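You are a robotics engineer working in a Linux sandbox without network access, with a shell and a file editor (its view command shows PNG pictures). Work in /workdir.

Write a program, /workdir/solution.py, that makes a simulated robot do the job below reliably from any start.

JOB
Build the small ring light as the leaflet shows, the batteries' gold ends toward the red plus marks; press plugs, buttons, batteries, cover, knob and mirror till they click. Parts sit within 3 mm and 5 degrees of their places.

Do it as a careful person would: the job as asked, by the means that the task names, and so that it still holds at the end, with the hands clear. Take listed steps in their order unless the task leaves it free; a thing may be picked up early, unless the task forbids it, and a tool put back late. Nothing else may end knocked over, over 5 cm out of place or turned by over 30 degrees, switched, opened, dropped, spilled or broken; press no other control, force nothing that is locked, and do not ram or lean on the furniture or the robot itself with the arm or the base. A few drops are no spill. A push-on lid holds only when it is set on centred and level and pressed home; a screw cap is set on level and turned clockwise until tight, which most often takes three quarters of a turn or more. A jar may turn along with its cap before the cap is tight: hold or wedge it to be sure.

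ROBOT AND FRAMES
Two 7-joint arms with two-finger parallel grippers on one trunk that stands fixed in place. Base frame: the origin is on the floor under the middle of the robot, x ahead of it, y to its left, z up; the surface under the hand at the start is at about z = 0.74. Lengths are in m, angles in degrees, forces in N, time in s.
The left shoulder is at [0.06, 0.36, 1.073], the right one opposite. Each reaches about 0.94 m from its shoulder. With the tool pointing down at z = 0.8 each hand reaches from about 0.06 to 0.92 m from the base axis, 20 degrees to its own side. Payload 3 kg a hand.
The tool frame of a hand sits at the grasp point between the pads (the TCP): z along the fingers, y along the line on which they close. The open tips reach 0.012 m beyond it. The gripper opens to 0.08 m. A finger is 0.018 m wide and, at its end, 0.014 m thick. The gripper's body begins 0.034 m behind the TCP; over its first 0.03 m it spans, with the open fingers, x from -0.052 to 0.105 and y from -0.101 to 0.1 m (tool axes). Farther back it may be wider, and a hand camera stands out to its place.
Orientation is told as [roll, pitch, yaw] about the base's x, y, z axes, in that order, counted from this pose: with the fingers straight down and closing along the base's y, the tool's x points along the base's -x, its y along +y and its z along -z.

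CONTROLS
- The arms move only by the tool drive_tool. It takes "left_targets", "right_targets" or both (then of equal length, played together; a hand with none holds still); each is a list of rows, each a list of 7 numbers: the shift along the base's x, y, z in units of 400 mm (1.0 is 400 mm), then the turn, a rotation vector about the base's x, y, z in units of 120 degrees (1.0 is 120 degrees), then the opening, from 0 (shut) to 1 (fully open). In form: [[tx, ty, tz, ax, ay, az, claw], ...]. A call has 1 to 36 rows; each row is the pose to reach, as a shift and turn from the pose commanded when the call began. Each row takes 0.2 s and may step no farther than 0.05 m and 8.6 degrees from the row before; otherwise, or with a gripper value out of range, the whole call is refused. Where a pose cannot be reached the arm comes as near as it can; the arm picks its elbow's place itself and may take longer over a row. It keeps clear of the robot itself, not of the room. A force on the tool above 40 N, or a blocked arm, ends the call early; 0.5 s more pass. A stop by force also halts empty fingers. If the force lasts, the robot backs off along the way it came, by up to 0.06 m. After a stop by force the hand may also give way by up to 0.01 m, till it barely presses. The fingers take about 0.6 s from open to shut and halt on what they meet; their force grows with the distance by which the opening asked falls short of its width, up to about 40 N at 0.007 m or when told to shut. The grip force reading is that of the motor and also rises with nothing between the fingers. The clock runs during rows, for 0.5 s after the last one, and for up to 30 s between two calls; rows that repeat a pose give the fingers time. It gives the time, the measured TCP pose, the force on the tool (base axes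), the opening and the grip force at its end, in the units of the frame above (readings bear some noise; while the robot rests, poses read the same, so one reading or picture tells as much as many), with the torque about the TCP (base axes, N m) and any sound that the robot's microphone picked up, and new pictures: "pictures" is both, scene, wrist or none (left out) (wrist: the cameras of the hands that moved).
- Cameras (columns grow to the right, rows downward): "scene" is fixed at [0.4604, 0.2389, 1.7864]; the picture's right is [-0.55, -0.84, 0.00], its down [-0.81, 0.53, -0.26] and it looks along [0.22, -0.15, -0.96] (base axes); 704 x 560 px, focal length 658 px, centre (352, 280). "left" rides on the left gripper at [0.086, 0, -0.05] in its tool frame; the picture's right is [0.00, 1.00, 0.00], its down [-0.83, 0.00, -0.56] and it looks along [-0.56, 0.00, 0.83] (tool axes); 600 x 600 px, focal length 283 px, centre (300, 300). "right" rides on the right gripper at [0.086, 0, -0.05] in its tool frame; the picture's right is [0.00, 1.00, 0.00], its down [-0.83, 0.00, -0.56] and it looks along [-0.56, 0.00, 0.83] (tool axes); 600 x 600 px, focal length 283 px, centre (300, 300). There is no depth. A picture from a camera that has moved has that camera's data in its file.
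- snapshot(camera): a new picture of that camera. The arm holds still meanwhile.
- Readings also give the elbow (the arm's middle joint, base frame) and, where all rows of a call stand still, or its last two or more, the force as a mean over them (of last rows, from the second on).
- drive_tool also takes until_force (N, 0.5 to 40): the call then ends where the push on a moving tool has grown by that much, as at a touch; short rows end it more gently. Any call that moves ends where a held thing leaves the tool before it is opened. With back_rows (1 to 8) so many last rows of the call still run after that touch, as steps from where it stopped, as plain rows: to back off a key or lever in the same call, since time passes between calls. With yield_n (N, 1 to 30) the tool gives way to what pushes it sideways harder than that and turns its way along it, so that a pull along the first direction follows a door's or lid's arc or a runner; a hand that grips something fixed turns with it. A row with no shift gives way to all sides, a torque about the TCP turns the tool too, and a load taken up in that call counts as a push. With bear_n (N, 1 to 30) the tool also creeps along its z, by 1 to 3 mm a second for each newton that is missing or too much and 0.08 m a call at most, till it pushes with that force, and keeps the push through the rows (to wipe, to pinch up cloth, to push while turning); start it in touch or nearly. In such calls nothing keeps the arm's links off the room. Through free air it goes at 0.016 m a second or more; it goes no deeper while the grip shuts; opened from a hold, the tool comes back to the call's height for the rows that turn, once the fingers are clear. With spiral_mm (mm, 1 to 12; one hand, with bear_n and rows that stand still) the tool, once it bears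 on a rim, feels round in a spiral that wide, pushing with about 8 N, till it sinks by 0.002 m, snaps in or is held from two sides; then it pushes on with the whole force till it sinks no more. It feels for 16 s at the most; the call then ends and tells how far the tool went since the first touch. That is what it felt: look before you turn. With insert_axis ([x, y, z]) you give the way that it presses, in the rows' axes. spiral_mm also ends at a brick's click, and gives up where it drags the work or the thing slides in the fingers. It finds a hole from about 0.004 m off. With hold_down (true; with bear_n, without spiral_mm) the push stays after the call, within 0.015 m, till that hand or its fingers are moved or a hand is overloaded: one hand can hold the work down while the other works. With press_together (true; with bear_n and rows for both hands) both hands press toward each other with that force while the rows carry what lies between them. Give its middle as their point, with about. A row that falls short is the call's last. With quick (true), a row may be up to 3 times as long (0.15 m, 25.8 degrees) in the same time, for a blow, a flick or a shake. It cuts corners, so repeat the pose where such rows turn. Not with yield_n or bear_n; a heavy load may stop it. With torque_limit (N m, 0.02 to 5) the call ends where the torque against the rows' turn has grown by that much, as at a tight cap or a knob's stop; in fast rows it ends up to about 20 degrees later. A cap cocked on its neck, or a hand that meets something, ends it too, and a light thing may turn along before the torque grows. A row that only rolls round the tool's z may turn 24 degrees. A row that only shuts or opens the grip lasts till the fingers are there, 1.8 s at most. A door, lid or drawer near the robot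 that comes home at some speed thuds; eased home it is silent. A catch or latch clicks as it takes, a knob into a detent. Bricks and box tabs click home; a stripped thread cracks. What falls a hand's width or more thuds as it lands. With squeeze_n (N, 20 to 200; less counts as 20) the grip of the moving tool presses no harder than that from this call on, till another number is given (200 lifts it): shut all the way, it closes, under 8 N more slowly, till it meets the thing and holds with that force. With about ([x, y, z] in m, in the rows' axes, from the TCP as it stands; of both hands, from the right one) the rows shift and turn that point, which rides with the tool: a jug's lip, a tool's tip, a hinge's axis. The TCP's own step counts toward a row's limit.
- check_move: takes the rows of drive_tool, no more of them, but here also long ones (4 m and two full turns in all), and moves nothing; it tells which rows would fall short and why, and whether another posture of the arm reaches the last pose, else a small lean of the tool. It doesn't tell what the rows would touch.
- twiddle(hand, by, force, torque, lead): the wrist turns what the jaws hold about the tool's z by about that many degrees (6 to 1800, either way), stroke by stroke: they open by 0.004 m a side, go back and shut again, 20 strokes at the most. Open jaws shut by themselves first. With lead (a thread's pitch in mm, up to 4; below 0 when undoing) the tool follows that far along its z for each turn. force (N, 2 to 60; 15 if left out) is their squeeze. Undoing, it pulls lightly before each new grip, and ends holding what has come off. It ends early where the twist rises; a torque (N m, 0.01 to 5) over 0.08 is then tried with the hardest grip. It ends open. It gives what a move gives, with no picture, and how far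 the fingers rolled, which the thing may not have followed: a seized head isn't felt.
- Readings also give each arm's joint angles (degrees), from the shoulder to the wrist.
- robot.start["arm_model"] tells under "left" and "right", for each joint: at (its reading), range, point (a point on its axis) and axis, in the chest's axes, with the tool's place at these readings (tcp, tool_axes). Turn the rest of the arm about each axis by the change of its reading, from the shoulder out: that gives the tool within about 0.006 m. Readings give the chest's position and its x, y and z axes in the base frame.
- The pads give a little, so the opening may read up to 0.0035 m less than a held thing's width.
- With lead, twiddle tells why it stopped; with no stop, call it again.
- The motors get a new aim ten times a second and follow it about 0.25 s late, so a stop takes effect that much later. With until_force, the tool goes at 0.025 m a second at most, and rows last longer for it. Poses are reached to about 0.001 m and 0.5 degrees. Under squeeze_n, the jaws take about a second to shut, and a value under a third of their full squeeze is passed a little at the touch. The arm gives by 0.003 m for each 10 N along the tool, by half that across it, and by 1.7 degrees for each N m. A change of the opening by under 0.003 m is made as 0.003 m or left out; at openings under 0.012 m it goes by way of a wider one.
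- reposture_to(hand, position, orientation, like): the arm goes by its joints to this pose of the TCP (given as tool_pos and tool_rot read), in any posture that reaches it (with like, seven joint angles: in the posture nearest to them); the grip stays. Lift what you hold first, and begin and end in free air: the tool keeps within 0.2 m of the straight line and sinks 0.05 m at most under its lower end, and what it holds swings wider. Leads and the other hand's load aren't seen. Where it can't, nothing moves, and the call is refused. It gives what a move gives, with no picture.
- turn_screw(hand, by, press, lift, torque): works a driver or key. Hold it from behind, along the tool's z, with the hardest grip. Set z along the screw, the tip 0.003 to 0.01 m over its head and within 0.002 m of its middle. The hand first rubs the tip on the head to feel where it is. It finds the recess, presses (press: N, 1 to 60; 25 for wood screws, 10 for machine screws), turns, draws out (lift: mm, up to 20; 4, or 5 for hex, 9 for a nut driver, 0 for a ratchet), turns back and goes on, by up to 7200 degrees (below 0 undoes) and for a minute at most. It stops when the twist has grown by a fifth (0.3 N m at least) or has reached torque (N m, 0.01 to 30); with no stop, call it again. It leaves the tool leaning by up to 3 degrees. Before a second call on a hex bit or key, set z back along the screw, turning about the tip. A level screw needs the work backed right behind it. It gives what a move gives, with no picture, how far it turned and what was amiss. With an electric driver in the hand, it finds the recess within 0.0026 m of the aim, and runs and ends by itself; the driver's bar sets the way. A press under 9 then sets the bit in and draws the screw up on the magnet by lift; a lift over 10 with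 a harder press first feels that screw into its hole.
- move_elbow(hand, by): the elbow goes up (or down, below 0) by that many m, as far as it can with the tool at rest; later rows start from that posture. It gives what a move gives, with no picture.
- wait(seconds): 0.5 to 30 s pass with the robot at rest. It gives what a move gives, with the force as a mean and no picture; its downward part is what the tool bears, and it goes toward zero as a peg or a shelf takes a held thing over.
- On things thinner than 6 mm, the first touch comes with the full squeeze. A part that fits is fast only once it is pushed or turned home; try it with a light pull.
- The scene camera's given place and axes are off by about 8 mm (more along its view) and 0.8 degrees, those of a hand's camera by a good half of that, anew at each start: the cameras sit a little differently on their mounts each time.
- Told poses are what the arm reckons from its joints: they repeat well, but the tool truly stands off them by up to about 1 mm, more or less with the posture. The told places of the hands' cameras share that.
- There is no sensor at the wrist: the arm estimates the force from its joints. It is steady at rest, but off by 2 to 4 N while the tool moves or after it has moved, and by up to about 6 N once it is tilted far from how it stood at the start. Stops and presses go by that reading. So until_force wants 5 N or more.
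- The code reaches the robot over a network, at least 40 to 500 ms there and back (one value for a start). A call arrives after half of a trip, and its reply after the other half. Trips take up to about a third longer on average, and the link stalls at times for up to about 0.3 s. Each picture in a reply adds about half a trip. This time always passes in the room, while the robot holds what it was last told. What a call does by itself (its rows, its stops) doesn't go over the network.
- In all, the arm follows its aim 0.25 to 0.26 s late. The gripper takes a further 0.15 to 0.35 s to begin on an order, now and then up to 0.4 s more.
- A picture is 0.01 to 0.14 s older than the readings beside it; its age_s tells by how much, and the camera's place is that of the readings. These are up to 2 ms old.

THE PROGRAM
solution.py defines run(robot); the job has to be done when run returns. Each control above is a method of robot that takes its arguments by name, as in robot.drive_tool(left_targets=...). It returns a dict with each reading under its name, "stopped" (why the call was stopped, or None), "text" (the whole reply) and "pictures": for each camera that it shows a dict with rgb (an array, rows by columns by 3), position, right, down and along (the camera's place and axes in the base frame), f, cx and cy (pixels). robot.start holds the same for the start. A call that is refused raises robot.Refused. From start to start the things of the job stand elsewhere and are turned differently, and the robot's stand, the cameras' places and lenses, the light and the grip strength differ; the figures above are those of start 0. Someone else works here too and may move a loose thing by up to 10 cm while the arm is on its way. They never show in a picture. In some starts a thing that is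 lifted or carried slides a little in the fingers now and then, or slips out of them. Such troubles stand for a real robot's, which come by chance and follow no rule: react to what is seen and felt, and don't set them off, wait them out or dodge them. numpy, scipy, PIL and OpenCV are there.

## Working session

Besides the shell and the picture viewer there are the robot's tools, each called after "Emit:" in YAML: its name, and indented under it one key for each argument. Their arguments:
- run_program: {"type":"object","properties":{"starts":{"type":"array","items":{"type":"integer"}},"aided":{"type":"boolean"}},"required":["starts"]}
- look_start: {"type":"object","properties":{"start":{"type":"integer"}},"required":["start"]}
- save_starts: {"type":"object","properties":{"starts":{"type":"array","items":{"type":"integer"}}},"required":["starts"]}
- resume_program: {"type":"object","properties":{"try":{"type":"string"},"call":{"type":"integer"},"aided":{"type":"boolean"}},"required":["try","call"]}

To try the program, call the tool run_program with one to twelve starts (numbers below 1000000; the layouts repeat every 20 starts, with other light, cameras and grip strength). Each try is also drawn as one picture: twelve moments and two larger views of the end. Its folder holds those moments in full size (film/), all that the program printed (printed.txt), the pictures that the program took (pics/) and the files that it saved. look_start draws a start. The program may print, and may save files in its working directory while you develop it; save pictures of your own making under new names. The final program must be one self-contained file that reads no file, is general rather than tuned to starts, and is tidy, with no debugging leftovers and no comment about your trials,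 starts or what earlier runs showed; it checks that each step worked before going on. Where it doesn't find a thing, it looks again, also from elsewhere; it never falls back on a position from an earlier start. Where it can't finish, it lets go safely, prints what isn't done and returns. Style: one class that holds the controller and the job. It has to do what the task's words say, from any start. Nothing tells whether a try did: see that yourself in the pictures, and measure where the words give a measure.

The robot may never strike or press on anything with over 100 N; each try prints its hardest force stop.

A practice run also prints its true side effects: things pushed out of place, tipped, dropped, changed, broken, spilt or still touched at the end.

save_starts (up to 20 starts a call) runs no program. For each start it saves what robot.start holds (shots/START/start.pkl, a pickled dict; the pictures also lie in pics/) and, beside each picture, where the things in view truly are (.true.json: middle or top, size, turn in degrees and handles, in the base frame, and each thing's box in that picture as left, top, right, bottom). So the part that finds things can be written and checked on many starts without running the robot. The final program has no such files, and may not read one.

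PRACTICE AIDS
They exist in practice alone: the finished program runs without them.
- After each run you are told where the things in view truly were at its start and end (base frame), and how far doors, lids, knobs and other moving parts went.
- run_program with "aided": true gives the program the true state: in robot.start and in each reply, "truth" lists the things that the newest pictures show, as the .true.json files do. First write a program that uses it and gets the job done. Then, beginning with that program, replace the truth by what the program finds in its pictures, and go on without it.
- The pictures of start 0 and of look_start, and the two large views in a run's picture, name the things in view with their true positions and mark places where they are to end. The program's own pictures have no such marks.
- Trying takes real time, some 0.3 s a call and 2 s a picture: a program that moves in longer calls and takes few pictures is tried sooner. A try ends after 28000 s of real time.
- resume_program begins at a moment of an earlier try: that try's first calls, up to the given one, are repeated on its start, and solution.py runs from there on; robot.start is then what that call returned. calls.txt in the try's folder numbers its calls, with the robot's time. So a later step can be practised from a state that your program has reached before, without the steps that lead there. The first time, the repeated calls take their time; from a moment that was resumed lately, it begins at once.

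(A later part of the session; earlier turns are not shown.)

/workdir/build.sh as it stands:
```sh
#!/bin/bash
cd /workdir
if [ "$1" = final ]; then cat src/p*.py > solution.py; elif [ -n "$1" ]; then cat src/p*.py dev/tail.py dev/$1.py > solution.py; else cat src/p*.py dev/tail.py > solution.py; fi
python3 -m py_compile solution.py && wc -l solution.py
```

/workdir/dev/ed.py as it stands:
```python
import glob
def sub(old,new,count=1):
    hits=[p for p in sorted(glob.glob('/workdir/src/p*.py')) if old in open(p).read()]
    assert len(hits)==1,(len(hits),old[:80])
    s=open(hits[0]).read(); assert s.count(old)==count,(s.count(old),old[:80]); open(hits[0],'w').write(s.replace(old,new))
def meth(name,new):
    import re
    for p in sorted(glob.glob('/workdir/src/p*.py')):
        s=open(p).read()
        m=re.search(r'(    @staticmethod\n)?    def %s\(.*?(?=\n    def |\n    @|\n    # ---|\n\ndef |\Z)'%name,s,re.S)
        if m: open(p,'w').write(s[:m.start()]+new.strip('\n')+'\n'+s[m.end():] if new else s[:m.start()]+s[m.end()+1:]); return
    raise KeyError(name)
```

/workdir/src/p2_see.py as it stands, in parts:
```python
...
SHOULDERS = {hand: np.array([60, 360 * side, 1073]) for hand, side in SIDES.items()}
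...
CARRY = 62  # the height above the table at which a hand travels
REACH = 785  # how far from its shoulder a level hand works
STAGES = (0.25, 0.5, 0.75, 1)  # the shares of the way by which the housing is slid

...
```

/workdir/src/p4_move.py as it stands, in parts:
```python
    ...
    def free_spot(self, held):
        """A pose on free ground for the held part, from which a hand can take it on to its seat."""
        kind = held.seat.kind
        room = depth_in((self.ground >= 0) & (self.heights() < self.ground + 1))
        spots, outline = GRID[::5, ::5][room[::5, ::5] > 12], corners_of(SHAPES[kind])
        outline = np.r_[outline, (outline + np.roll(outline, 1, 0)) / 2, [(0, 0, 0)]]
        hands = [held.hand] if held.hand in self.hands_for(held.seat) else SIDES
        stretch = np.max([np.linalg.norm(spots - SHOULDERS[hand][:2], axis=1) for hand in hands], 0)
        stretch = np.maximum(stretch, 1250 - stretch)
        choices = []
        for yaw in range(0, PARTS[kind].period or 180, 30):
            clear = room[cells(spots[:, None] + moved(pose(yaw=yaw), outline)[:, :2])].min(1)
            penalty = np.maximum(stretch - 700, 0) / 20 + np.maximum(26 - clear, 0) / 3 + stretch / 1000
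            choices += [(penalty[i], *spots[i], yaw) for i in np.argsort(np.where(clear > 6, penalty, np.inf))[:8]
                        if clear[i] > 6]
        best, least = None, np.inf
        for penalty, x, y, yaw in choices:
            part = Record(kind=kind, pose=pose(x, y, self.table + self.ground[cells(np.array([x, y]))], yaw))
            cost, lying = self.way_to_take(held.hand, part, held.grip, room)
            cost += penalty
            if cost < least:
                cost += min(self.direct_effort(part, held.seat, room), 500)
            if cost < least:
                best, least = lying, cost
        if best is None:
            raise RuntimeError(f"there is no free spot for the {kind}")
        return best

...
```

```bash
cd /workdir/dev; cat > e23.py <<'E'
from ed import *
sub('''        stretch = np.max([np.linalg.norm(spots - SHOULDERS[hand][:2], axis=1) for hand in hands], 0)
        stretch = np.maximum(stretch, 1250 - stretch)
''','''        strain = abs(np.max([np.linalg.norm(spots - SHOULDERS[hand][:2], axis=1) for hand in hands], 0) - EASY_REACH)
''')
sub('''np.maximum(stretch - 700, 0) / 20 + np.maximum(26 - clear, 0) / 3 + stretch / 1000''','''np.maximum(strain - 75, 0) / 20 + np.maximum(26 - clear, 0) / 3 + strain / 1000''')
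sub('''REACH = 785  # how far from its shoulder a level hand works
''','''REACH, EASY_REACH = 785, 625  # how far from its shoulder a level hand works at the most, and best
''')
E
python3 e23.py; cd ..; ./build.sh; awk 'length>120' src/*.py; cd dev; export OMP_NUM_THREADS=1 OPENBLAS_NUM_THREADS=1 MALLOC_MMAP_THRESHOLD_=1000000000 MALLOC_TRIM_THRESHOLD_=2000000000 NP=2; time timeout 560 python3 w2.py "[(5,560,None),(9,570,None),(16,570,None),(18,580,None)]+[(s,0,None) for s in range(20)]"
```

```text
1351 solution.py
(5, 560, None) ok G66t60 dif> dif7> but>
(9, 570, None) ok G112t-60 boa7> dif14> dif> dif!62 dif> dif!78 dif> G66t-72 but14>
(16, 570, None) ok G66t24 plu7> dif0> but14> cov>
(18, 580, None) ok G66t36 boa21> plu14> dif> dif> dif7> dif7> but14> but28>
(0, 0, None) ok G66t-12 dif>
(1, 0, None) ok 
(2, 0, None) ok G66t0
(3, 0, None) ok G112t24
(4, 0, None) ok 
(5, 0, None) ok 
(6, 0, None) ok G112t0 dif> dif> but14>
(7, 0, None) ok G66t24 but7>
(8, 0, None) ok 
(9, 0, None) ok dif> dif> dif> but>
(10, 0, None) ok 
(11, 0, None) ok 
(12, 0, None) ok 
(13, 0, None) ok dif>
(14, 0, None) ok 
(15, 0, None) ok 
(16, 0, None) ok G66t0
(17, 0, None) ok dif> dif>
(18, 0, None) ok dif>
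(19, 0, None) ok 
real	2m46.396s
user	5m17.392s
sys	0m5.401s
```

Emit:
run_program:
  starts: [260,263,266,267,269,276,277,278,273,262,265,279]

```text
start 260: the program ran to its end; ended at 909 s after 564 calls; force stops 0; side effects: none; picture: runs/027_start260/film.png
truly, at the start (base frame, m): ring light housing middle [0.738, 0.167, 0.753], turned -96.0 degrees; curved lamp board middle [0.786, 0.476, 0.757], turned -95.0 degrees; curved diffuser middle [0.771, -0.206, 0.75], turned -87.0 degrees; curved lamp board middle [0.728, 0.481, 0.757], turned -95.0 degrees; curved diffuser middle [0.713, -0.209, 0.75], turned -87.0 degrees; curved lamp board middle [0.671, 0.486, 0.757], turned -95.0 degrees; curved diffuser middle [0.655, -0.212, 0.75], turned -87.0 degrees; link plug middle [0.776, 0.346, 0.748], turned -95.0 degrees; lock button middle [0.766, -0.076, 0.749], turned -87.0 degrees; link plug middle [0.724, 0.351, 0.748], turned -95.0 degrees; lock button middle [0.711, -0.079, 0.749], turned -87.0 degrees; link plug middle [0.672, 0.356, 0.748], turned -95.0 degrees; lock button middle [0.656, -0.082, 0.749], turned -87.0 degrees; blue battery middle [0.598, 0.526, 0.755], turned -95.0 degrees; blue battery middle [0.59, 0.442, 0.755], turned -95.0 degrees; battery cover middle [0.59, -0.249, 0.749], turned -87.0 degrees
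truly, at the end (base frame, m): ring light housing middle [0.653, 0.126, 0.753], turned -107.0 degrees; curved diffuser middle [0.737, 0.149, 0.754], turned -47.0 degrees; curved diffuser middle [0.646, 0.129, 0.754], turned 72.0 degrees; curved diffuser middle [0.71, 0.06, 0.754], turned -167.0 degrees; link plug middle [0.649, 0.068, 0.753], turned -47.0 degrees; lock button middle [0.649, 0.068, 0.766], turned -60.0 degrees; link plug middle [0.683, 0.177, 0.753], turned -173.0 degrees; lock button middle [0.76, 0.093, 0.766], turned -74.0 degrees; link plug middle [0.76, 0.093, 0.753], turned -112.0 degrees; lock button middle [0.683, 0.177, 0.766], turned -74.0 degrees; battery cover middle [0.59, 0.146, 0.764], turned -107.0 degrees; dimmer knob middle [0.548, 0.159, 0.757], turned -113.0 degrees; small round mirror middle [0.697, 0.113, 0.757], turned -60.0 degrees; left ring light part tray middle [0.689, 0.443, 0.746], turned -95.0 degrees; right ring light part tray middle [0.676, -0.169, 0.746], turned -87.0 degrees
T: the plug was not where it had been
The ring light is built.

start 263: the program ran to its end; ended at 794 s after 545 calls; force stops 0; side effects: none; picture: runs/027_start263/film.png
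truly, at the start (base frame, m): ring light housing middle [0.711, 0.003, 0.753], turned -73.0 degrees; curved lamp board middle [0.78, 0.372, 0.757], turned -84.0 degrees; curved diffuser middle [0.755, -0.345, 0.75], turned -95.0 degrees; curved lamp board middle [0.722, 0.366, 0.757], turned -84.0 degrees; curved diffuser middle [0.698, -0.34, 0.75], turned -95.0 degrees; curved lamp board middle [0.664, 0.359, 0.757], turned -84.0 degrees; curved diffuser middle [0.64, -0.335, 0.75], turned -95.0 degrees; link plug middle [0.796, 0.243, 0.748], turned -84.0 degrees; lock button middle [0.768, -0.216, 0.749], turned -95.0 degrees; link plug middle [0.744, 0.237, 0.748], turned -84.0 degrees; lock button middle [0.714, -0.211, 0.749], turned -95.0 degrees; link plug middle [0.693, 0.231, 0.748], turned -84.0 degrees; lock button middle [0.659, -0.207, 0.749], turned -95.0 degrees; blue battery middle [0.585, 0.383, 0.755], turned -84.0 degrees; blue battery middle [0.595, 0.299, 0.755], turned -84.0 degrees; battery cover middle [0.57, -0.363, 0.749], turned -95.0 degrees
truly, at the end (base frame, m): ring light housing middle [0.625, -0.026, 0.753], turned -49.0 degrees; curved diffuser middle [0.65, 0.058, 0.754], turned 11.0 degrees; curved diffuser middle [0.62, -0.03, 0.754], turned 131.0 degrees; curved diffuser middle [0.711, -0.012, 0.754], turned -109.0 degrees; link plug middle [0.673, -0.06, 0.752], turned -147.0 degrees; lock button middle [0.71, 0.049, 0.766], turned -69.0 degrees; link plug middle [0.71, 0.049, 0.752], turned -27.0 degrees; lock button middle [0.673, -0.06, 0.766], turned -98.0 degrees; lock button middle [0.598, 0.026, 0.766], turned -68.0 degrees; blue battery middle [0.569, -0.075, 0.757], turned -48.0 degrees; battery cover middle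 [0.576, -0.069, 0.764], turned -48.0 degrees; dimmer knob middle [0.543, -0.098, 0.757], turned -27.0 degrees; small round mirror middle [0.66, 0.005, 0.757], turned -69.0 degrees; right ring light part tray middle [0.666, -0.296, 0.746], turned -95.0 degrees; left ring light part tray middle [0.692, 0.32, 0.746], turned -83.0 degrees
The ring light is built.

start 266: the program ran to its end; ended at 866 s after 599 calls; force stops 0; side effects: none; picture: runs/027_start266/film.png
truly, at the start (base frame, m): ring light housing middle [0.732, 0.196, 0.753], turned -98.0 degrees; curved lamp board middle [0.796, 0.503, 0.757], turned -104.0 degrees; curved diffuser middle [0.787, -0.108, 0.75], turned -90.0 degrees; curved lamp board middle [0.74, 0.518, 0.757], turned -104.0 degrees; curved diffuser middle [0.729, -0.108, 0.75], turned -90.0 degrees; curved lamp board middle [0.684, 0.532, 0.757], turned -104.0 degrees; curved diffuser middle [0.671, -0.107, 0.75], turned -90.0 degrees; link plug middle [0.766, 0.377, 0.748], turned -104.0 degrees; lock button middle [0.789, 0.022, 0.749], turned -90.0 degrees; link plug middle [0.715, 0.39, 0.748], turned -104.0 degrees; lock button middle [0.734, 0.022, 0.749], turned -90.0 degrees; link plug middle [0.665, 0.403, 0.748], turned -104.0 degrees; lock button middle [0.679, 0.022, 0.749], turned -90.0 degrees; blue battery middle [0.618, 0.583, 0.755], turned -104.0 degrees; blue battery middle [0.597, 0.501, 0.755], turned -104.0 degrees; battery cover middle [0.603, -0.14, 0.749], turned -90.0 degrees
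truly, at the end (base frame, m): ring light housing middle [0.697, 0.197, 0.753], turned -99.0 degrees; curved diffuser middle [0.69, 0.198, 0.754], turned 81.0 degrees; curved diffuser middle [0.763, 0.139, 0.754], turned -158.0 degrees; curved diffuser middle [0.777, 0.232, 0.754], turned -38.0 degrees; link plug middle [0.702, 0.138, 0.752], turned -57.0 degrees; lock button middle [0.702, 0.138, 0.766], turned -69.0 degrees; link plug middle [0.809, 0.18, 0.753], turned -119.0 degrees; lock button middle [0.809, 0.18, 0.766], turned -68.0 degrees; lock button middle [0.719, 0.251, 0.766], turned -68.0 degrees; blue battery middle [0.641, 0.205, 0.757], turned -99.0 degrees; blue battery middle [0.624, 0.208, 0.757], turned -98.0 degrees; battery cover middle [0.633, 0.206, 0.764], turned -99.0 degrees; dimmer knob middle [0.589, 0.213, 0.757], turned -113.0 degrees; small round mirror middle [0.743, 0.19, 0.757], turned -69.0 degrees; left ring light part tray middle [0.697, 0.485, 0.746], turned -105.0 degrees
The ring light is built.

start 267: the program ran to its end; ended at 1016 s after 596 calls; force stops 0; side effects: none; picture: runs/027_start267/film.png
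truly, at the start (base frame, m): ring light housing middle [0.758, -0.039, 0.753], turned 97.0 degrees; curved lamp board middle [0.846, 0.295, 0.757], turned -106.0 degrees; curved diffuser middle [0.836, -0.387, 0.75], turned -95.0 degrees; curved lamp board middle [0.79, 0.311, 0.757], turned -106.0 degrees; curved diffuser middle [0.778, -0.382, 0.75], turned -95.0 degrees; curved lamp board middle [0.734, 0.327, 0.757], turned -106.0 degrees; curved diffuser middle [0.72, -0.377, 0.75], turned -95.0 degrees; link plug middle [0.811, 0.17, 0.748], turned -106.0 degrees; lock button middle [0.849, -0.257, 0.749], turned -95.0 degrees; link plug middle [0.761, 0.184, 0.748], turned -106.0 degrees; lock button middle [0.794, -0.253, 0.749], turned -95.0 degrees; link plug middle [0.712, 0.198, 0.748], turned -106.0 degrees; lock button middle [0.739, -0.248, 0.749], turned -95.0 degrees; blue battery middle [0.67, 0.38, 0.755], turned -106.0 degrees; blue battery middle [0.647, 0.298, 0.755], turned -106.0 degrees; battery cover middle [0.651, -0.405, 0.749], turned -95.0 degrees
truly, at the end (base frame, m): ring light housing middle [0.679, 0.006, 0.753], turned 121.0 degrees; curved diffuser middle [0.592, 0.009, 0.754], turned 60.0 degrees; curved diffuser middle [0.685, 0.01, 0.754], turned -59.0 degrees; curved diffuser middle [0.64, -0.072, 0.754], turned -179.0 degrees; lock button middle [0.638, 0.048, 0.766], turned -64.0 degrees; link plug middle [0.582, -0.052, 0.752], turned -60.0 degrees; lock button middle [0.582, -0.052, 0.766], turned -79.0 degrees; lock button middle [0.696, -0.05, 0.766], turned -79.0 degrees; blue battery middle [0.727, 0.035, 0.757], turned 121.0 degrees; blue battery middle [0.743, 0.044, 0.757], turned 120.0 degrees; battery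 cover middle [0.735, 0.04, 0.764], turned -59.0 degrees; dimmer knob middle [0.773, 0.062, 0.757], turned -60.0 degrees; small round mirror middle [0.639, -0.018, 0.757], turned -65.0 degrees; right ring light part tray middle [0.747, -0.337, 0.746], turned -95.0 degrees; left ring light part tray middle [0.748, 0.28, 0.746], turned -106.0 degrees
T: the board was not where it had been
The ring light is built.

start 269: the program ran to its end; ended at 916 s after 647 calls; force stops 0; side effects: none; picture: runs/027_start269/film.png
truly, at the start (base frame, m): ring light housing middle [0.697, 0.166, 0.753], turned -91.0 degrees; curved lamp board middle [0.761, 0.477, 0.757], turned -93.0 degrees; curved diffuser middle [0.791, -0.207, 0.75], turned -75.0 degrees; curved lamp board middle [0.703, 0.48, 0.757], turned -93.0 degrees; curved diffuser middle [0.735, -0.222, 0.75], turned -75.0 degrees; curved lamp board middle [0.645, 0.484, 0.757], turned -93.0 degrees; curved diffuser middle [0.679, -0.238, 0.75], turned -75.0 degrees; link plug middle [0.755, 0.347, 0.748], turned -93.0 degrees; lock button middle [0.758, -0.081, 0.749], turned -75.0 degrees; link plug middle [0.703, 0.35, 0.748], turned -93.0 degrees; lock button middle [0.705, -0.096, 0.749], turned -75.0 degrees; link plug middle [0.651, 0.353, 0.748], turned -93.0 degrees; lock button middle [0.652, -0.11, 0.749], turned -75.0 degrees; blue battery middle [0.571, 0.521, 0.755], turned -93.0 degrees; blue battery middle [0.566, 0.437, 0.755], turned -93.0 degrees; battery cover middle [0.623, -0.287, 0.749], turned -75.0 degrees
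truly, at the end (base frame, m): ring light housing middle [0.692, 0.167, 0.753], turned -91.0 degrees; curved diffuser middle [0.684, 0.168, 0.754], turned 89.0 degrees; curved diffuser middle [0.764, 0.119, 0.754], turned -151.0 degrees; curved diffuser middle [0.766, 0.212, 0.754], turned -31.0 degrees; link plug middle [0.704, 0.109, 0.752], turned -34.0 degrees; lock button middle [0.804, 0.165, 0.766], turned -30.0 degrees; link plug middle [0.804, 0.165, 0.752], turned -95.0 degrees; lock button middle [0.706, 0.224, 0.766], turned -30.0 degrees; link plug middle [0.706, 0.224, 0.752], turned -155.0 degrees; lock button middle [0.704, 0.109, 0.766], turned -60.0 degrees; blue battery middle [0.617, 0.168, 0.757], turned -91.0 degrees; battery cover middle [0.626, 0.168, 0.764], turned -91.0 degrees; dimmer knob middle [0.582, 0.168, 0.757], turned -94.0 degrees; small round mirror middle [0.738, 0.166, 0.757], turned -61.0 degrees; left ring light part tray middle [0.665, 0.441, 0.746], turned -93.0 degrees; right ring light part tray middle [0.69, -0.191, 0.746], turned -75.0 degrees
The ring light is built.

start 276: the program ran to its end; ended at 750 s after 541 calls; force stops 0; side effects: none; picture: runs/027_start276/film.png
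truly, at the start (base frame, m): ring light housing middle [0.733, 0.025, 0.753], turned 95.0 degrees; curved lamp board middle [0.759, 0.376, 0.757], turned -84.0 degrees; curved diffuser middle [0.768, -0.272, 0.75], turned -88.0 degrees; curved lamp board middle [0.701, 0.37, 0.757], turned -84.0 degrees; curved diffuser middle [0.71, -0.274, 0.75], turned -88.0 degrees; curved lamp board middle [0.644, 0.363, 0.757], turned -84.0 degrees; curved diffuser middle [0.652, -0.276, 0.75], turned -88.0 degrees; link plug middle [0.775, 0.247, 0.748], turned -84.0 degrees; lock button middle [0.765, -0.142, 0.749], turned -88.0 degrees; link plug middle [0.724, 0.242, 0.748], turned -84.0 degrees; lock button middle [0.71, -0.144, 0.749], turned -88.0 degrees; link plug middle [0.672, 0.236, 0.748], turned -84.0 degrees; lock button middle [0.655, -0.146, 0.749], turned -88.0 degrees; blue battery middle [0.564, 0.388, 0.755], turned -84.0 degrees; blue battery middle [0.574, 0.303, 0.755], turned -84.0 degrees; battery cover middle [0.586, -0.311, 0.749], turned -88.0 degrees
truly, at the end (base frame, m): ring light housing middle [0.647, 0.024, 0.753], turned 96.0 degrees; curved diffuser middle [0.57, 0.063, 0.754], turned 36.0 degrees; curved diffuser middle [0.579, -0.03, 0.754], turned 156.0 degrees; curved diffuser middle [0.654, 0.025, 0.754], turned -84.0 degrees; link plug middle [0.628, 0.079, 0.752], turned 177.0 degrees; lock button middle [0.535, 0.013, 0.766], turned -67.0 degrees; link plug middle [0.639, -0.034, 0.752], turned -123.0 degrees; lock button middle [0.639, -0.034, 0.766], turned -67.0 degrees; lock button middle [0.628, 0.079, 0.766], turned -67.0 degrees; blue battery middle [0.721, 0.031, 0.757], turned 95.0 degrees; blue battery middle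 [0.703, 0.029, 0.757], turned 95.0 degrees; battery cover middle [0.712, 0.03, 0.764], turned -85.0 degrees; dimmer knob middle [0.756, 0.035, 0.757], turned -63.0 degrees; small round mirror middle [0.601, 0.019, 0.757], turned -67.0 degrees; left ring light part tray middle [0.671, 0.324, 0.746], turned -84.0 degrees; right ring light part tray middle [0.673, -0.233, 0.746], turned -88.0 degrees
The ring light is built.

start 277: the program ran to its end; ended at 831 s after 580 calls; force stops 0; side effects: none; picture: runs/027_start277/film.png
truly, at the start (base frame, m): ring light housing middle [0.671, 0.112, 0.753], turned -82.0 degrees; curved lamp board middle [0.78, 0.42, 0.757], turned -92.0 degrees; curved diffuser middle [0.747, -0.224, 0.75], turned -91.0 degrees; curved lamp board middle [0.722, 0.421, 0.757], turned -92.0 degrees; curved diffuser middle [0.689, -0.223, 0.75], turned -91.0 degrees; curved lamp board middle [0.664, 0.423, 0.757], turned -92.0 degrees; curved diffuser middle [0.631, -0.223, 0.75], turned -91.0 degrees; link plug middle [0.778, 0.29, 0.748], turned -92.0 degrees; lock button middle [0.75, -0.094, 0.749], turned -91.0 degrees; link plug middle [0.726, 0.291, 0.748], turned -92.0 degrees; lock button middle [0.695, -0.093, 0.749], turned -91.0 degrees; link plug middle [0.674, 0.293, 0.748], turned -92.0 degrees; lock button middle [0.64, -0.093, 0.749], turned -91.0 degrees; blue battery middle [0.589, 0.458, 0.755], turned -92.0 degrees; blue battery middle [0.587, 0.373, 0.755], turned -92.0 degrees; battery cover middle [0.563, -0.255, 0.749], turned -91.0 degrees
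truly, at the end (base frame, m): ring light housing middle [0.663, 0.111, 0.753], turned -82.0 degrees; curved lamp board middle [0.742, 0.076, 0.75], turned -142.0 degrees; curved diffuser middle [0.742, 0.076, 0.754], turned -142.0 degrees; curved diffuser middle [0.655, 0.111, 0.754], turned 98.0 degrees; curved diffuser middle [0.729, 0.168, 0.754], turned -22.0 degrees; link plug middle [0.684, 0.057, 0.753], turned 132.0 degrees; lock button middle [0.684, 0.057, 0.766], turned -67.0 degrees; link plug middle [0.668, 0.17, 0.752], turned -143.0 degrees; lock button middle [0.668, 0.17, 0.766], turned -81.0 degrees; link plug middle [0.774, 0.128, 0.752], turned -84.0 degrees; lock button middle [0.774, 0.128, 0.766], turned -67.0 degrees; blue battery middle [0.589, 0.101, 0.757], turned -82.0 degrees; battery cover middle [0.598, 0.102, 0.764], turned -81.0 degrees; dimmer knob middle [0.554, 0.095, 0.757], turned -83.0 degrees; small round mirror middle [0.709, 0.118, 0.757], turned -67.0 degrees; left ring light part tray middle [0.686, 0.38, 0.746], turned -92.0 degrees
The ring light is built.

start 278: the program ran to its end; ended at 525 s after 318 calls; force stops 0; side effects: none; picture: runs/027_start278/film.png
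truly, at the start (base frame, m): ring light housing middle [0.591, 0.178, 0.753], turned -84.0 degrees; curved lamp board middle [0.693, 0.492, 0.757], turned -90.0 degrees; curved diffuser middle [0.661, -0.134, 0.75], turned -90.0 degrees; curved lamp board middle [0.635, 0.492, 0.757], turned -90.0 degrees; curved diffuser middle [0.603, -0.135, 0.75], turned -90.0 degrees; curved lamp board middle [0.577, 0.493, 0.757], turned -90.0 degrees; curved diffuser middle [0.545, -0.135, 0.75], turned -90.0 degrees; link plug middle [0.695, 0.362, 0.748], turned -90.0 degrees; lock button middle [0.662, -0.004, 0.749], turned -90.0 degrees; link plug middle [0.643, 0.362, 0.748], turned -90.0 degrees; lock button middle [0.607, -0.005, 0.749], turned -90.0 degrees; link plug middle [0.591, 0.362, 0.748], turned -90.0 degrees; lock button middle [0.552, -0.005, 0.749], turned -90.0 degrees; blue battery middle [0.501, 0.526, 0.755], turned -90.0 degrees; blue battery middle [0.501, 0.441, 0.755], turned -90.0 degrees; battery cover middle [0.478, -0.168, 0.749], turned -90.0 degrees
truly, at the end (base frame, m): ring light housing middle [0.589, 0.178, 0.753], turned -84.0 degrees; curved lamp board middle [0.667, 0.139, 0.75], turned -144.0 degrees; curved diffuser middle [0.667, 0.139, 0.754], turned -144.0 degrees; curved lamp board middle [0.582, 0.177, 0.75], turned 96.0 degrees; curved diffuser middle [0.657, 0.232, 0.754], turned -23.0 degrees; curved lamp board middle [0.658, 0.232, 0.75], turned -23.0 degrees; curved diffuser middle [0.545, -0.135, 0.75], turned -90.0 degrees; link plug middle [0.609, 0.122, 0.752], turned -24.0 degrees; lock button middle [0.662, -0.004, 0.749], turned -90.0 degrees; lock button middle [0.607, -0.005, 0.749], turned -90.0 degrees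; link plug middle [0.597, 0.236, 0.752], turned -145.0 degrees; lock button middle [0.552, -0.005, 0.749], turned -90.0 degrees; blue battery middle [0.501, 0.526, 0.755], turned -90.0 degrees; blue battery middle [0.501, 0.441, 0.755], turned -90.0 degrees; battery cover middle [0.478, -0.168, 0.749], turned -90.0 degrees; dimmer knob middle [0.52, 0.363, 0.751], turned -90.0 degrees
T: no hand reaches the diffuser
T: no hand reaches the diffuser
T: no hand reaches the diffuser
T: no hand reaches the diffuser
T: no hand reaches the diffuser
T: no hand reaches the diffuser
T: no hand reaches the diffuser
T: no hand reaches the diffuser
T: no hand reaches the diffuser
T: no hand reaches the diffuser
T: no hand reaches the diffuser
T: no hand reaches the diffuser
T: no hand reaches the diffuser
T: no hand reaches the diffuser
T: no hand reaches the diffuser
T: no hand reaches the diffuser
T: no hand reaches the diffuser
T: no hand reaches the diffuser
T: no hand reaches the diffuser
T: no hand reaches the diffuser
T: no hand reaches the diffuser
T: no hand reaches the diffuser
T: no hand reaches the diffuser
T: no hand reaches the diffuser
Not done: diffuser, button, button, button, battery, battery, mirror, knob, cover.

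start 273: the program ran to its end; ended at 847 s after 555 calls; force stops 0; side effects: none; picture: runs/027_start273/film.png
truly, at the start (base frame, m): ring light housing middle [0.62, 0.047, 0.753], turned -93.0 degrees; curved lamp board middle [0.729, 0.372, 0.757], turned -96.0 degrees; curved diffuser middle [0.713, -0.264, 0.75], turned -91.0 degrees; curved lamp board middle [0.672, 0.377, 0.757], turned -96.0 degrees; curved diffuser middle [0.655, -0.263, 0.75], turned -91.0 degrees; curved lamp board middle [0.614, 0.383, 0.757], turned -96.0 degrees; curved diffuser middle [0.597, -0.261, 0.75], turned -91.0 degrees; link plug middle [0.718, 0.242, 0.748], turned -96.0 degrees; lock button middle [0.718, -0.134, 0.749], turned -91.0 degrees; link plug middle [0.667, 0.247, 0.748], turned -96.0 degrees; lock button middle [0.663, -0.133, 0.749], turned -91.0 degrees; link plug middle [0.615, 0.252, 0.748], turned -96.0 degrees; lock button middle [0.608, -0.131, 0.749], turned -91.0 degrees; blue battery middle [0.541, 0.423, 0.755], turned -96.0 degrees; blue battery middle [0.533, 0.339, 0.755], turned -96.0 degrees; battery cover middle [0.529, -0.292, 0.749], turned -91.0 degrees
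truly, at the end (base frame, m): ring light housing middle [0.612, 0.046, 0.753], turned -94.0 degrees; curved diffuser middle [0.688, 0.088, 0.754], turned -34.0 degrees; curved diffuser middle [0.604, 0.046, 0.754], turned 87.0 degrees; curved diffuser middle [0.682, -0.006, 0.754], turned -154.0 degrees; link plug middle [0.629, 0.102, 0.753], turned -143.0 degrees; lock button middle [0.622, -0.012, 0.766], turned -80.0 degrees; link plug middle [0.622, -0.012, 0.752], turned -24.0 degrees; lock button middle [0.629, 0.102, 0.766], turned -80.0 degrees; link plug middle [0.724, 0.038, 0.752], turned -84.0 degrees; lock button middle [0.724, 0.038, 0.766], turned -95.0 degrees; blue battery middle [0.538, 0.051, 0.757], turned -94.0 degrees; battery cover middle [0.547, 0.05, 0.764], turned -94.0 degrees; dimmer knob middle [0.503, 0.053, 0.757], turned -83.0 degrees; small round mirror middle [0.658, 0.043, 0.757], turned -80.0 degrees; left ring light part tray middle [0.633, 0.339, 0.746], turned -96.0 degrees; right ring light part tray middle [0.621, -0.22, 0.746], turned -91.0 degrees
The ring light is built.

start 262: the program ran to its end; ended at 680 s after 535 calls; force stops 0; side effects: none; picture: runs/027_start262/film.png
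truly, at the start (base frame, m): ring light housing middle [0.668, 0.068, 0.753], turned -96.0 degrees; curved lamp board middle [0.723, 0.378, 0.757], turned -92.0 degrees; curved diffuser middle [0.725, -0.278, 0.75], turned -97.0 degrees; curved lamp board middle [0.665, 0.38, 0.757], turned -92.0 degrees; curved diffuser middle [0.668, -0.271, 0.75], turned -97.0 degrees; curved lamp board middle [0.607, 0.382, 0.757], turned -92.0 degrees; curved diffuser middle [0.61, -0.264, 0.75], turned -97.0 degrees; link plug middle [0.719, 0.248, 0.748], turned -92.0 degrees; lock button middle [0.743, -0.149, 0.749], turned -97.0 degrees; link plug middle [0.667, 0.25, 0.748], turned -92.0 degrees; lock button middle [0.688, -0.142, 0.749], turned -97.0 degrees; link plug middle [0.615, 0.252, 0.748], turned -92.0 degrees; lock button middle [0.634, -0.136, 0.749], turned -97.0 degrees; blue battery middle [0.532, 0.418, 0.755], turned -92.0 degrees; blue battery middle [0.529, 0.333, 0.755], turned -92.0 degrees; battery cover middle [0.54, -0.288, 0.749], turned -97.0 degrees
truly, at the end (base frame, m): ring light housing middle [0.602, 0.037, 0.753], turned -96.0 degrees; curved diffuser middle [0.594, 0.038, 0.754], turned 84.0 degrees; curved diffuser middle [0.679, 0.076, 0.754], turned -36.0 degrees; curved diffuser middle [0.67, -0.016, 0.754], turned -155.0 degrees; link plug middle [0.609, -0.021, 0.752], turned -22.0 degrees; lock button middle [0.609, -0.021, 0.766], turned -88.0 degrees; link plug middle [0.714, 0.026, 0.753], turned -78.0 degrees; lock button middle [0.621, 0.093, 0.766], turned -58.0 degrees; link plug middle [0.621, 0.093, 0.752], turned -142.0 degrees; lock button middle [0.714, 0.026, 0.766], turned -88.0 degrees; blue battery middle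 [0.528, 0.045, 0.757], turned -96.0 degrees; battery cover middle [0.537, 0.044, 0.764], turned -96.0 degrees; dimmer knob middle [0.493, 0.049, 0.757], turned -83.0 degrees; small round mirror middle [0.648, 0.033, 0.757], turned -88.0 degrees; left ring light part tray middle [0.627, 0.339, 0.746], turned -92.0 degrees; right ring light part tray middle [0.638, -0.225, 0.746], turned -97.0 degrees
The ring light is built.

start 265: the program ran to its end; ended at 832 s after 533 calls; force stops 0; side effects: none; picture: runs/027_start265/film.png
truly, at the start (base frame, m): ring light housing middle [0.534, 0.06, 0.753], turned -85.0 degrees; curved lamp board middle [0.604, 0.36, 0.757], turned -88.0 degrees; curved diffuser middle [0.609, -0.343, 0.75], turned -96.0 degrees; curved lamp board middle [0.546, 0.358, 0.757], turned -88.0 degrees; curved diffuser middle [0.551, -0.336, 0.75], turned -96.0 degrees; curved lamp board middle [0.488, 0.356, 0.757], turned -88.0 degrees; curved diffuser middle [0.494, -0.33, 0.75], turned -96.0 degrees; link plug middle [0.611, 0.23, 0.748], turned -88.0 degrees; lock button middle [0.625, -0.214, 0.749], turned -96.0 degrees; link plug middle [0.559, 0.228, 0.748], turned -88.0 degrees; lock button middle [0.57, -0.208, 0.749], turned -96.0 degrees; link plug middle [0.507, 0.227, 0.748], turned -88.0 degrees; lock button middle [0.515, -0.202, 0.749], turned -96.0 degrees; blue battery middle [0.411, 0.386, 0.755], turned -88.0 degrees; blue battery middle [0.414, 0.301, 0.755], turned -88.0 degrees; battery cover middle [0.423, -0.356, 0.749], turned -96.0 degrees
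truly, at the end (base frame, m): ring light housing middle [0.53, 0.059, 0.753], turned -85.0 degrees; curved diffuser middle [0.6, 0.111, 0.754], turned -25.0 degrees; curved diffuser middle [0.523, 0.059, 0.754], turned 94.0 degrees; curved diffuser middle [0.607, 0.018, 0.754], turned -145.0 degrees; link plug middle [0.548, 0.003, 0.753], turned 87.0 degrees; lock button middle [0.539, 0.117, 0.766], turned -76.0 degrees; link plug middle [0.642, 0.068, 0.753], turned -66.0 degrees; lock button middle [0.642, 0.068, 0.766], turned -105.0 degrees; link plug middle [0.539, 0.117, 0.752], turned -127.0 degrees; lock button middle [0.548, 0.003, 0.766], turned -77.0 degrees; blue battery middle [0.456, 0.053, 0.757], turned -85.0 degrees; battery cover middle [0.465, 0.054, 0.764], turned -85.0 degrees; dimmer knob middle [0.421, 0.05, 0.757], turned -68.0 degrees; small round mirror middle [0.576, 0.063, 0.757], turned -77.0 degrees; left ring light part tray middle [0.513, 0.315, 0.746], turned -88.0 degrees; right ring light part tray middle [0.521, -0.291, 0.746], turned -96.0 degrees
T: the plug was not where it had been
The ring light is built.

start 279: the program ran to its end; ended at 783 s after 552 calls; force stops 0; side effects: none; picture: runs/027_start279/film.png
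truly, at the start (base frame, m): ring light housing middle [0.598, 0.101, 0.753], turned 77.0 degrees; curved lamp board middle [0.667, 0.431, 0.757], turned -88.0 degrees; curved diffuser middle [0.678, -0.284, 0.75], turned -86.0 degrees; curved lamp board middle [0.609, 0.43, 0.757], turned -88.0 degrees; curved diffuser middle [0.62, -0.287, 0.75], turned -86.0 degrees; curved lamp board middle [0.551, 0.428, 0.757], turned -88.0 degrees; curved diffuser middle [0.562, -0.291, 0.75], turned -86.0 degrees; link plug middle [0.673, 0.302, 0.748], turned -88.0 degrees; lock button middle [0.672, -0.154, 0.749], turned -86.0 degrees; link plug middle [0.621, 0.3, 0.748], turned -88.0 degrees; lock button middle [0.617, -0.157, 0.749], turned -86.0 degrees; link plug middle [0.569, 0.299, 0.748], turned -88.0 degrees; lock button middle [0.562, -0.161, 0.749], turned -86.0 degrees; blue battery middle [0.474, 0.459, 0.755], turned -88.0 degrees; blue battery middle [0.477, 0.374, 0.755], turned -88.0 degrees; battery cover middle [0.497, -0.328, 0.749], turned -86.0 degrees
truly, at the end (base frame, m): ring light housing middle [0.592, 0.098, 0.753], turned 77.0 degrees; curved diffuser middle [0.53, 0.16, 0.754], turned 17.0 degrees; curved diffuser middle [0.51, 0.068, 0.754], turned 138.0 degrees; curved lamp board middle [0.599, 0.096, 0.75], turned -103.0 degrees; curved diffuser middle [0.599, 0.096, 0.754], turned -103.0 degrees; lock button middle [0.591, 0.157, 0.766], turned -54.0 degrees; link plug middle [0.566, 0.045, 0.752], turned -160.0 degrees; lock button middle [0.482, 0.122, 0.766], turned -54.0 degrees; lock button middle [0.566, 0.045, 0.766], turned -55.0 degrees; blue battery middle [0.664, 0.082, 0.757], turned 77.0 degrees; blue battery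 middle [0.647, 0.086, 0.757], turned 77.0 degrees; battery cover middle [0.655, 0.084, 0.764], turned -102.0 degrees; dimmer knob middle [0.698, 0.074, 0.757], turned -86.0 degrees; small round mirror middle [0.546, 0.108, 0.757], turned -55.0 degrees; left ring light part tray middle [0.575, 0.387, 0.746], turned -88.0 degrees; right ring light part tray middle [0.583, -0.248, 0.746], turned -86.0 degrees
The ring light is built.
```

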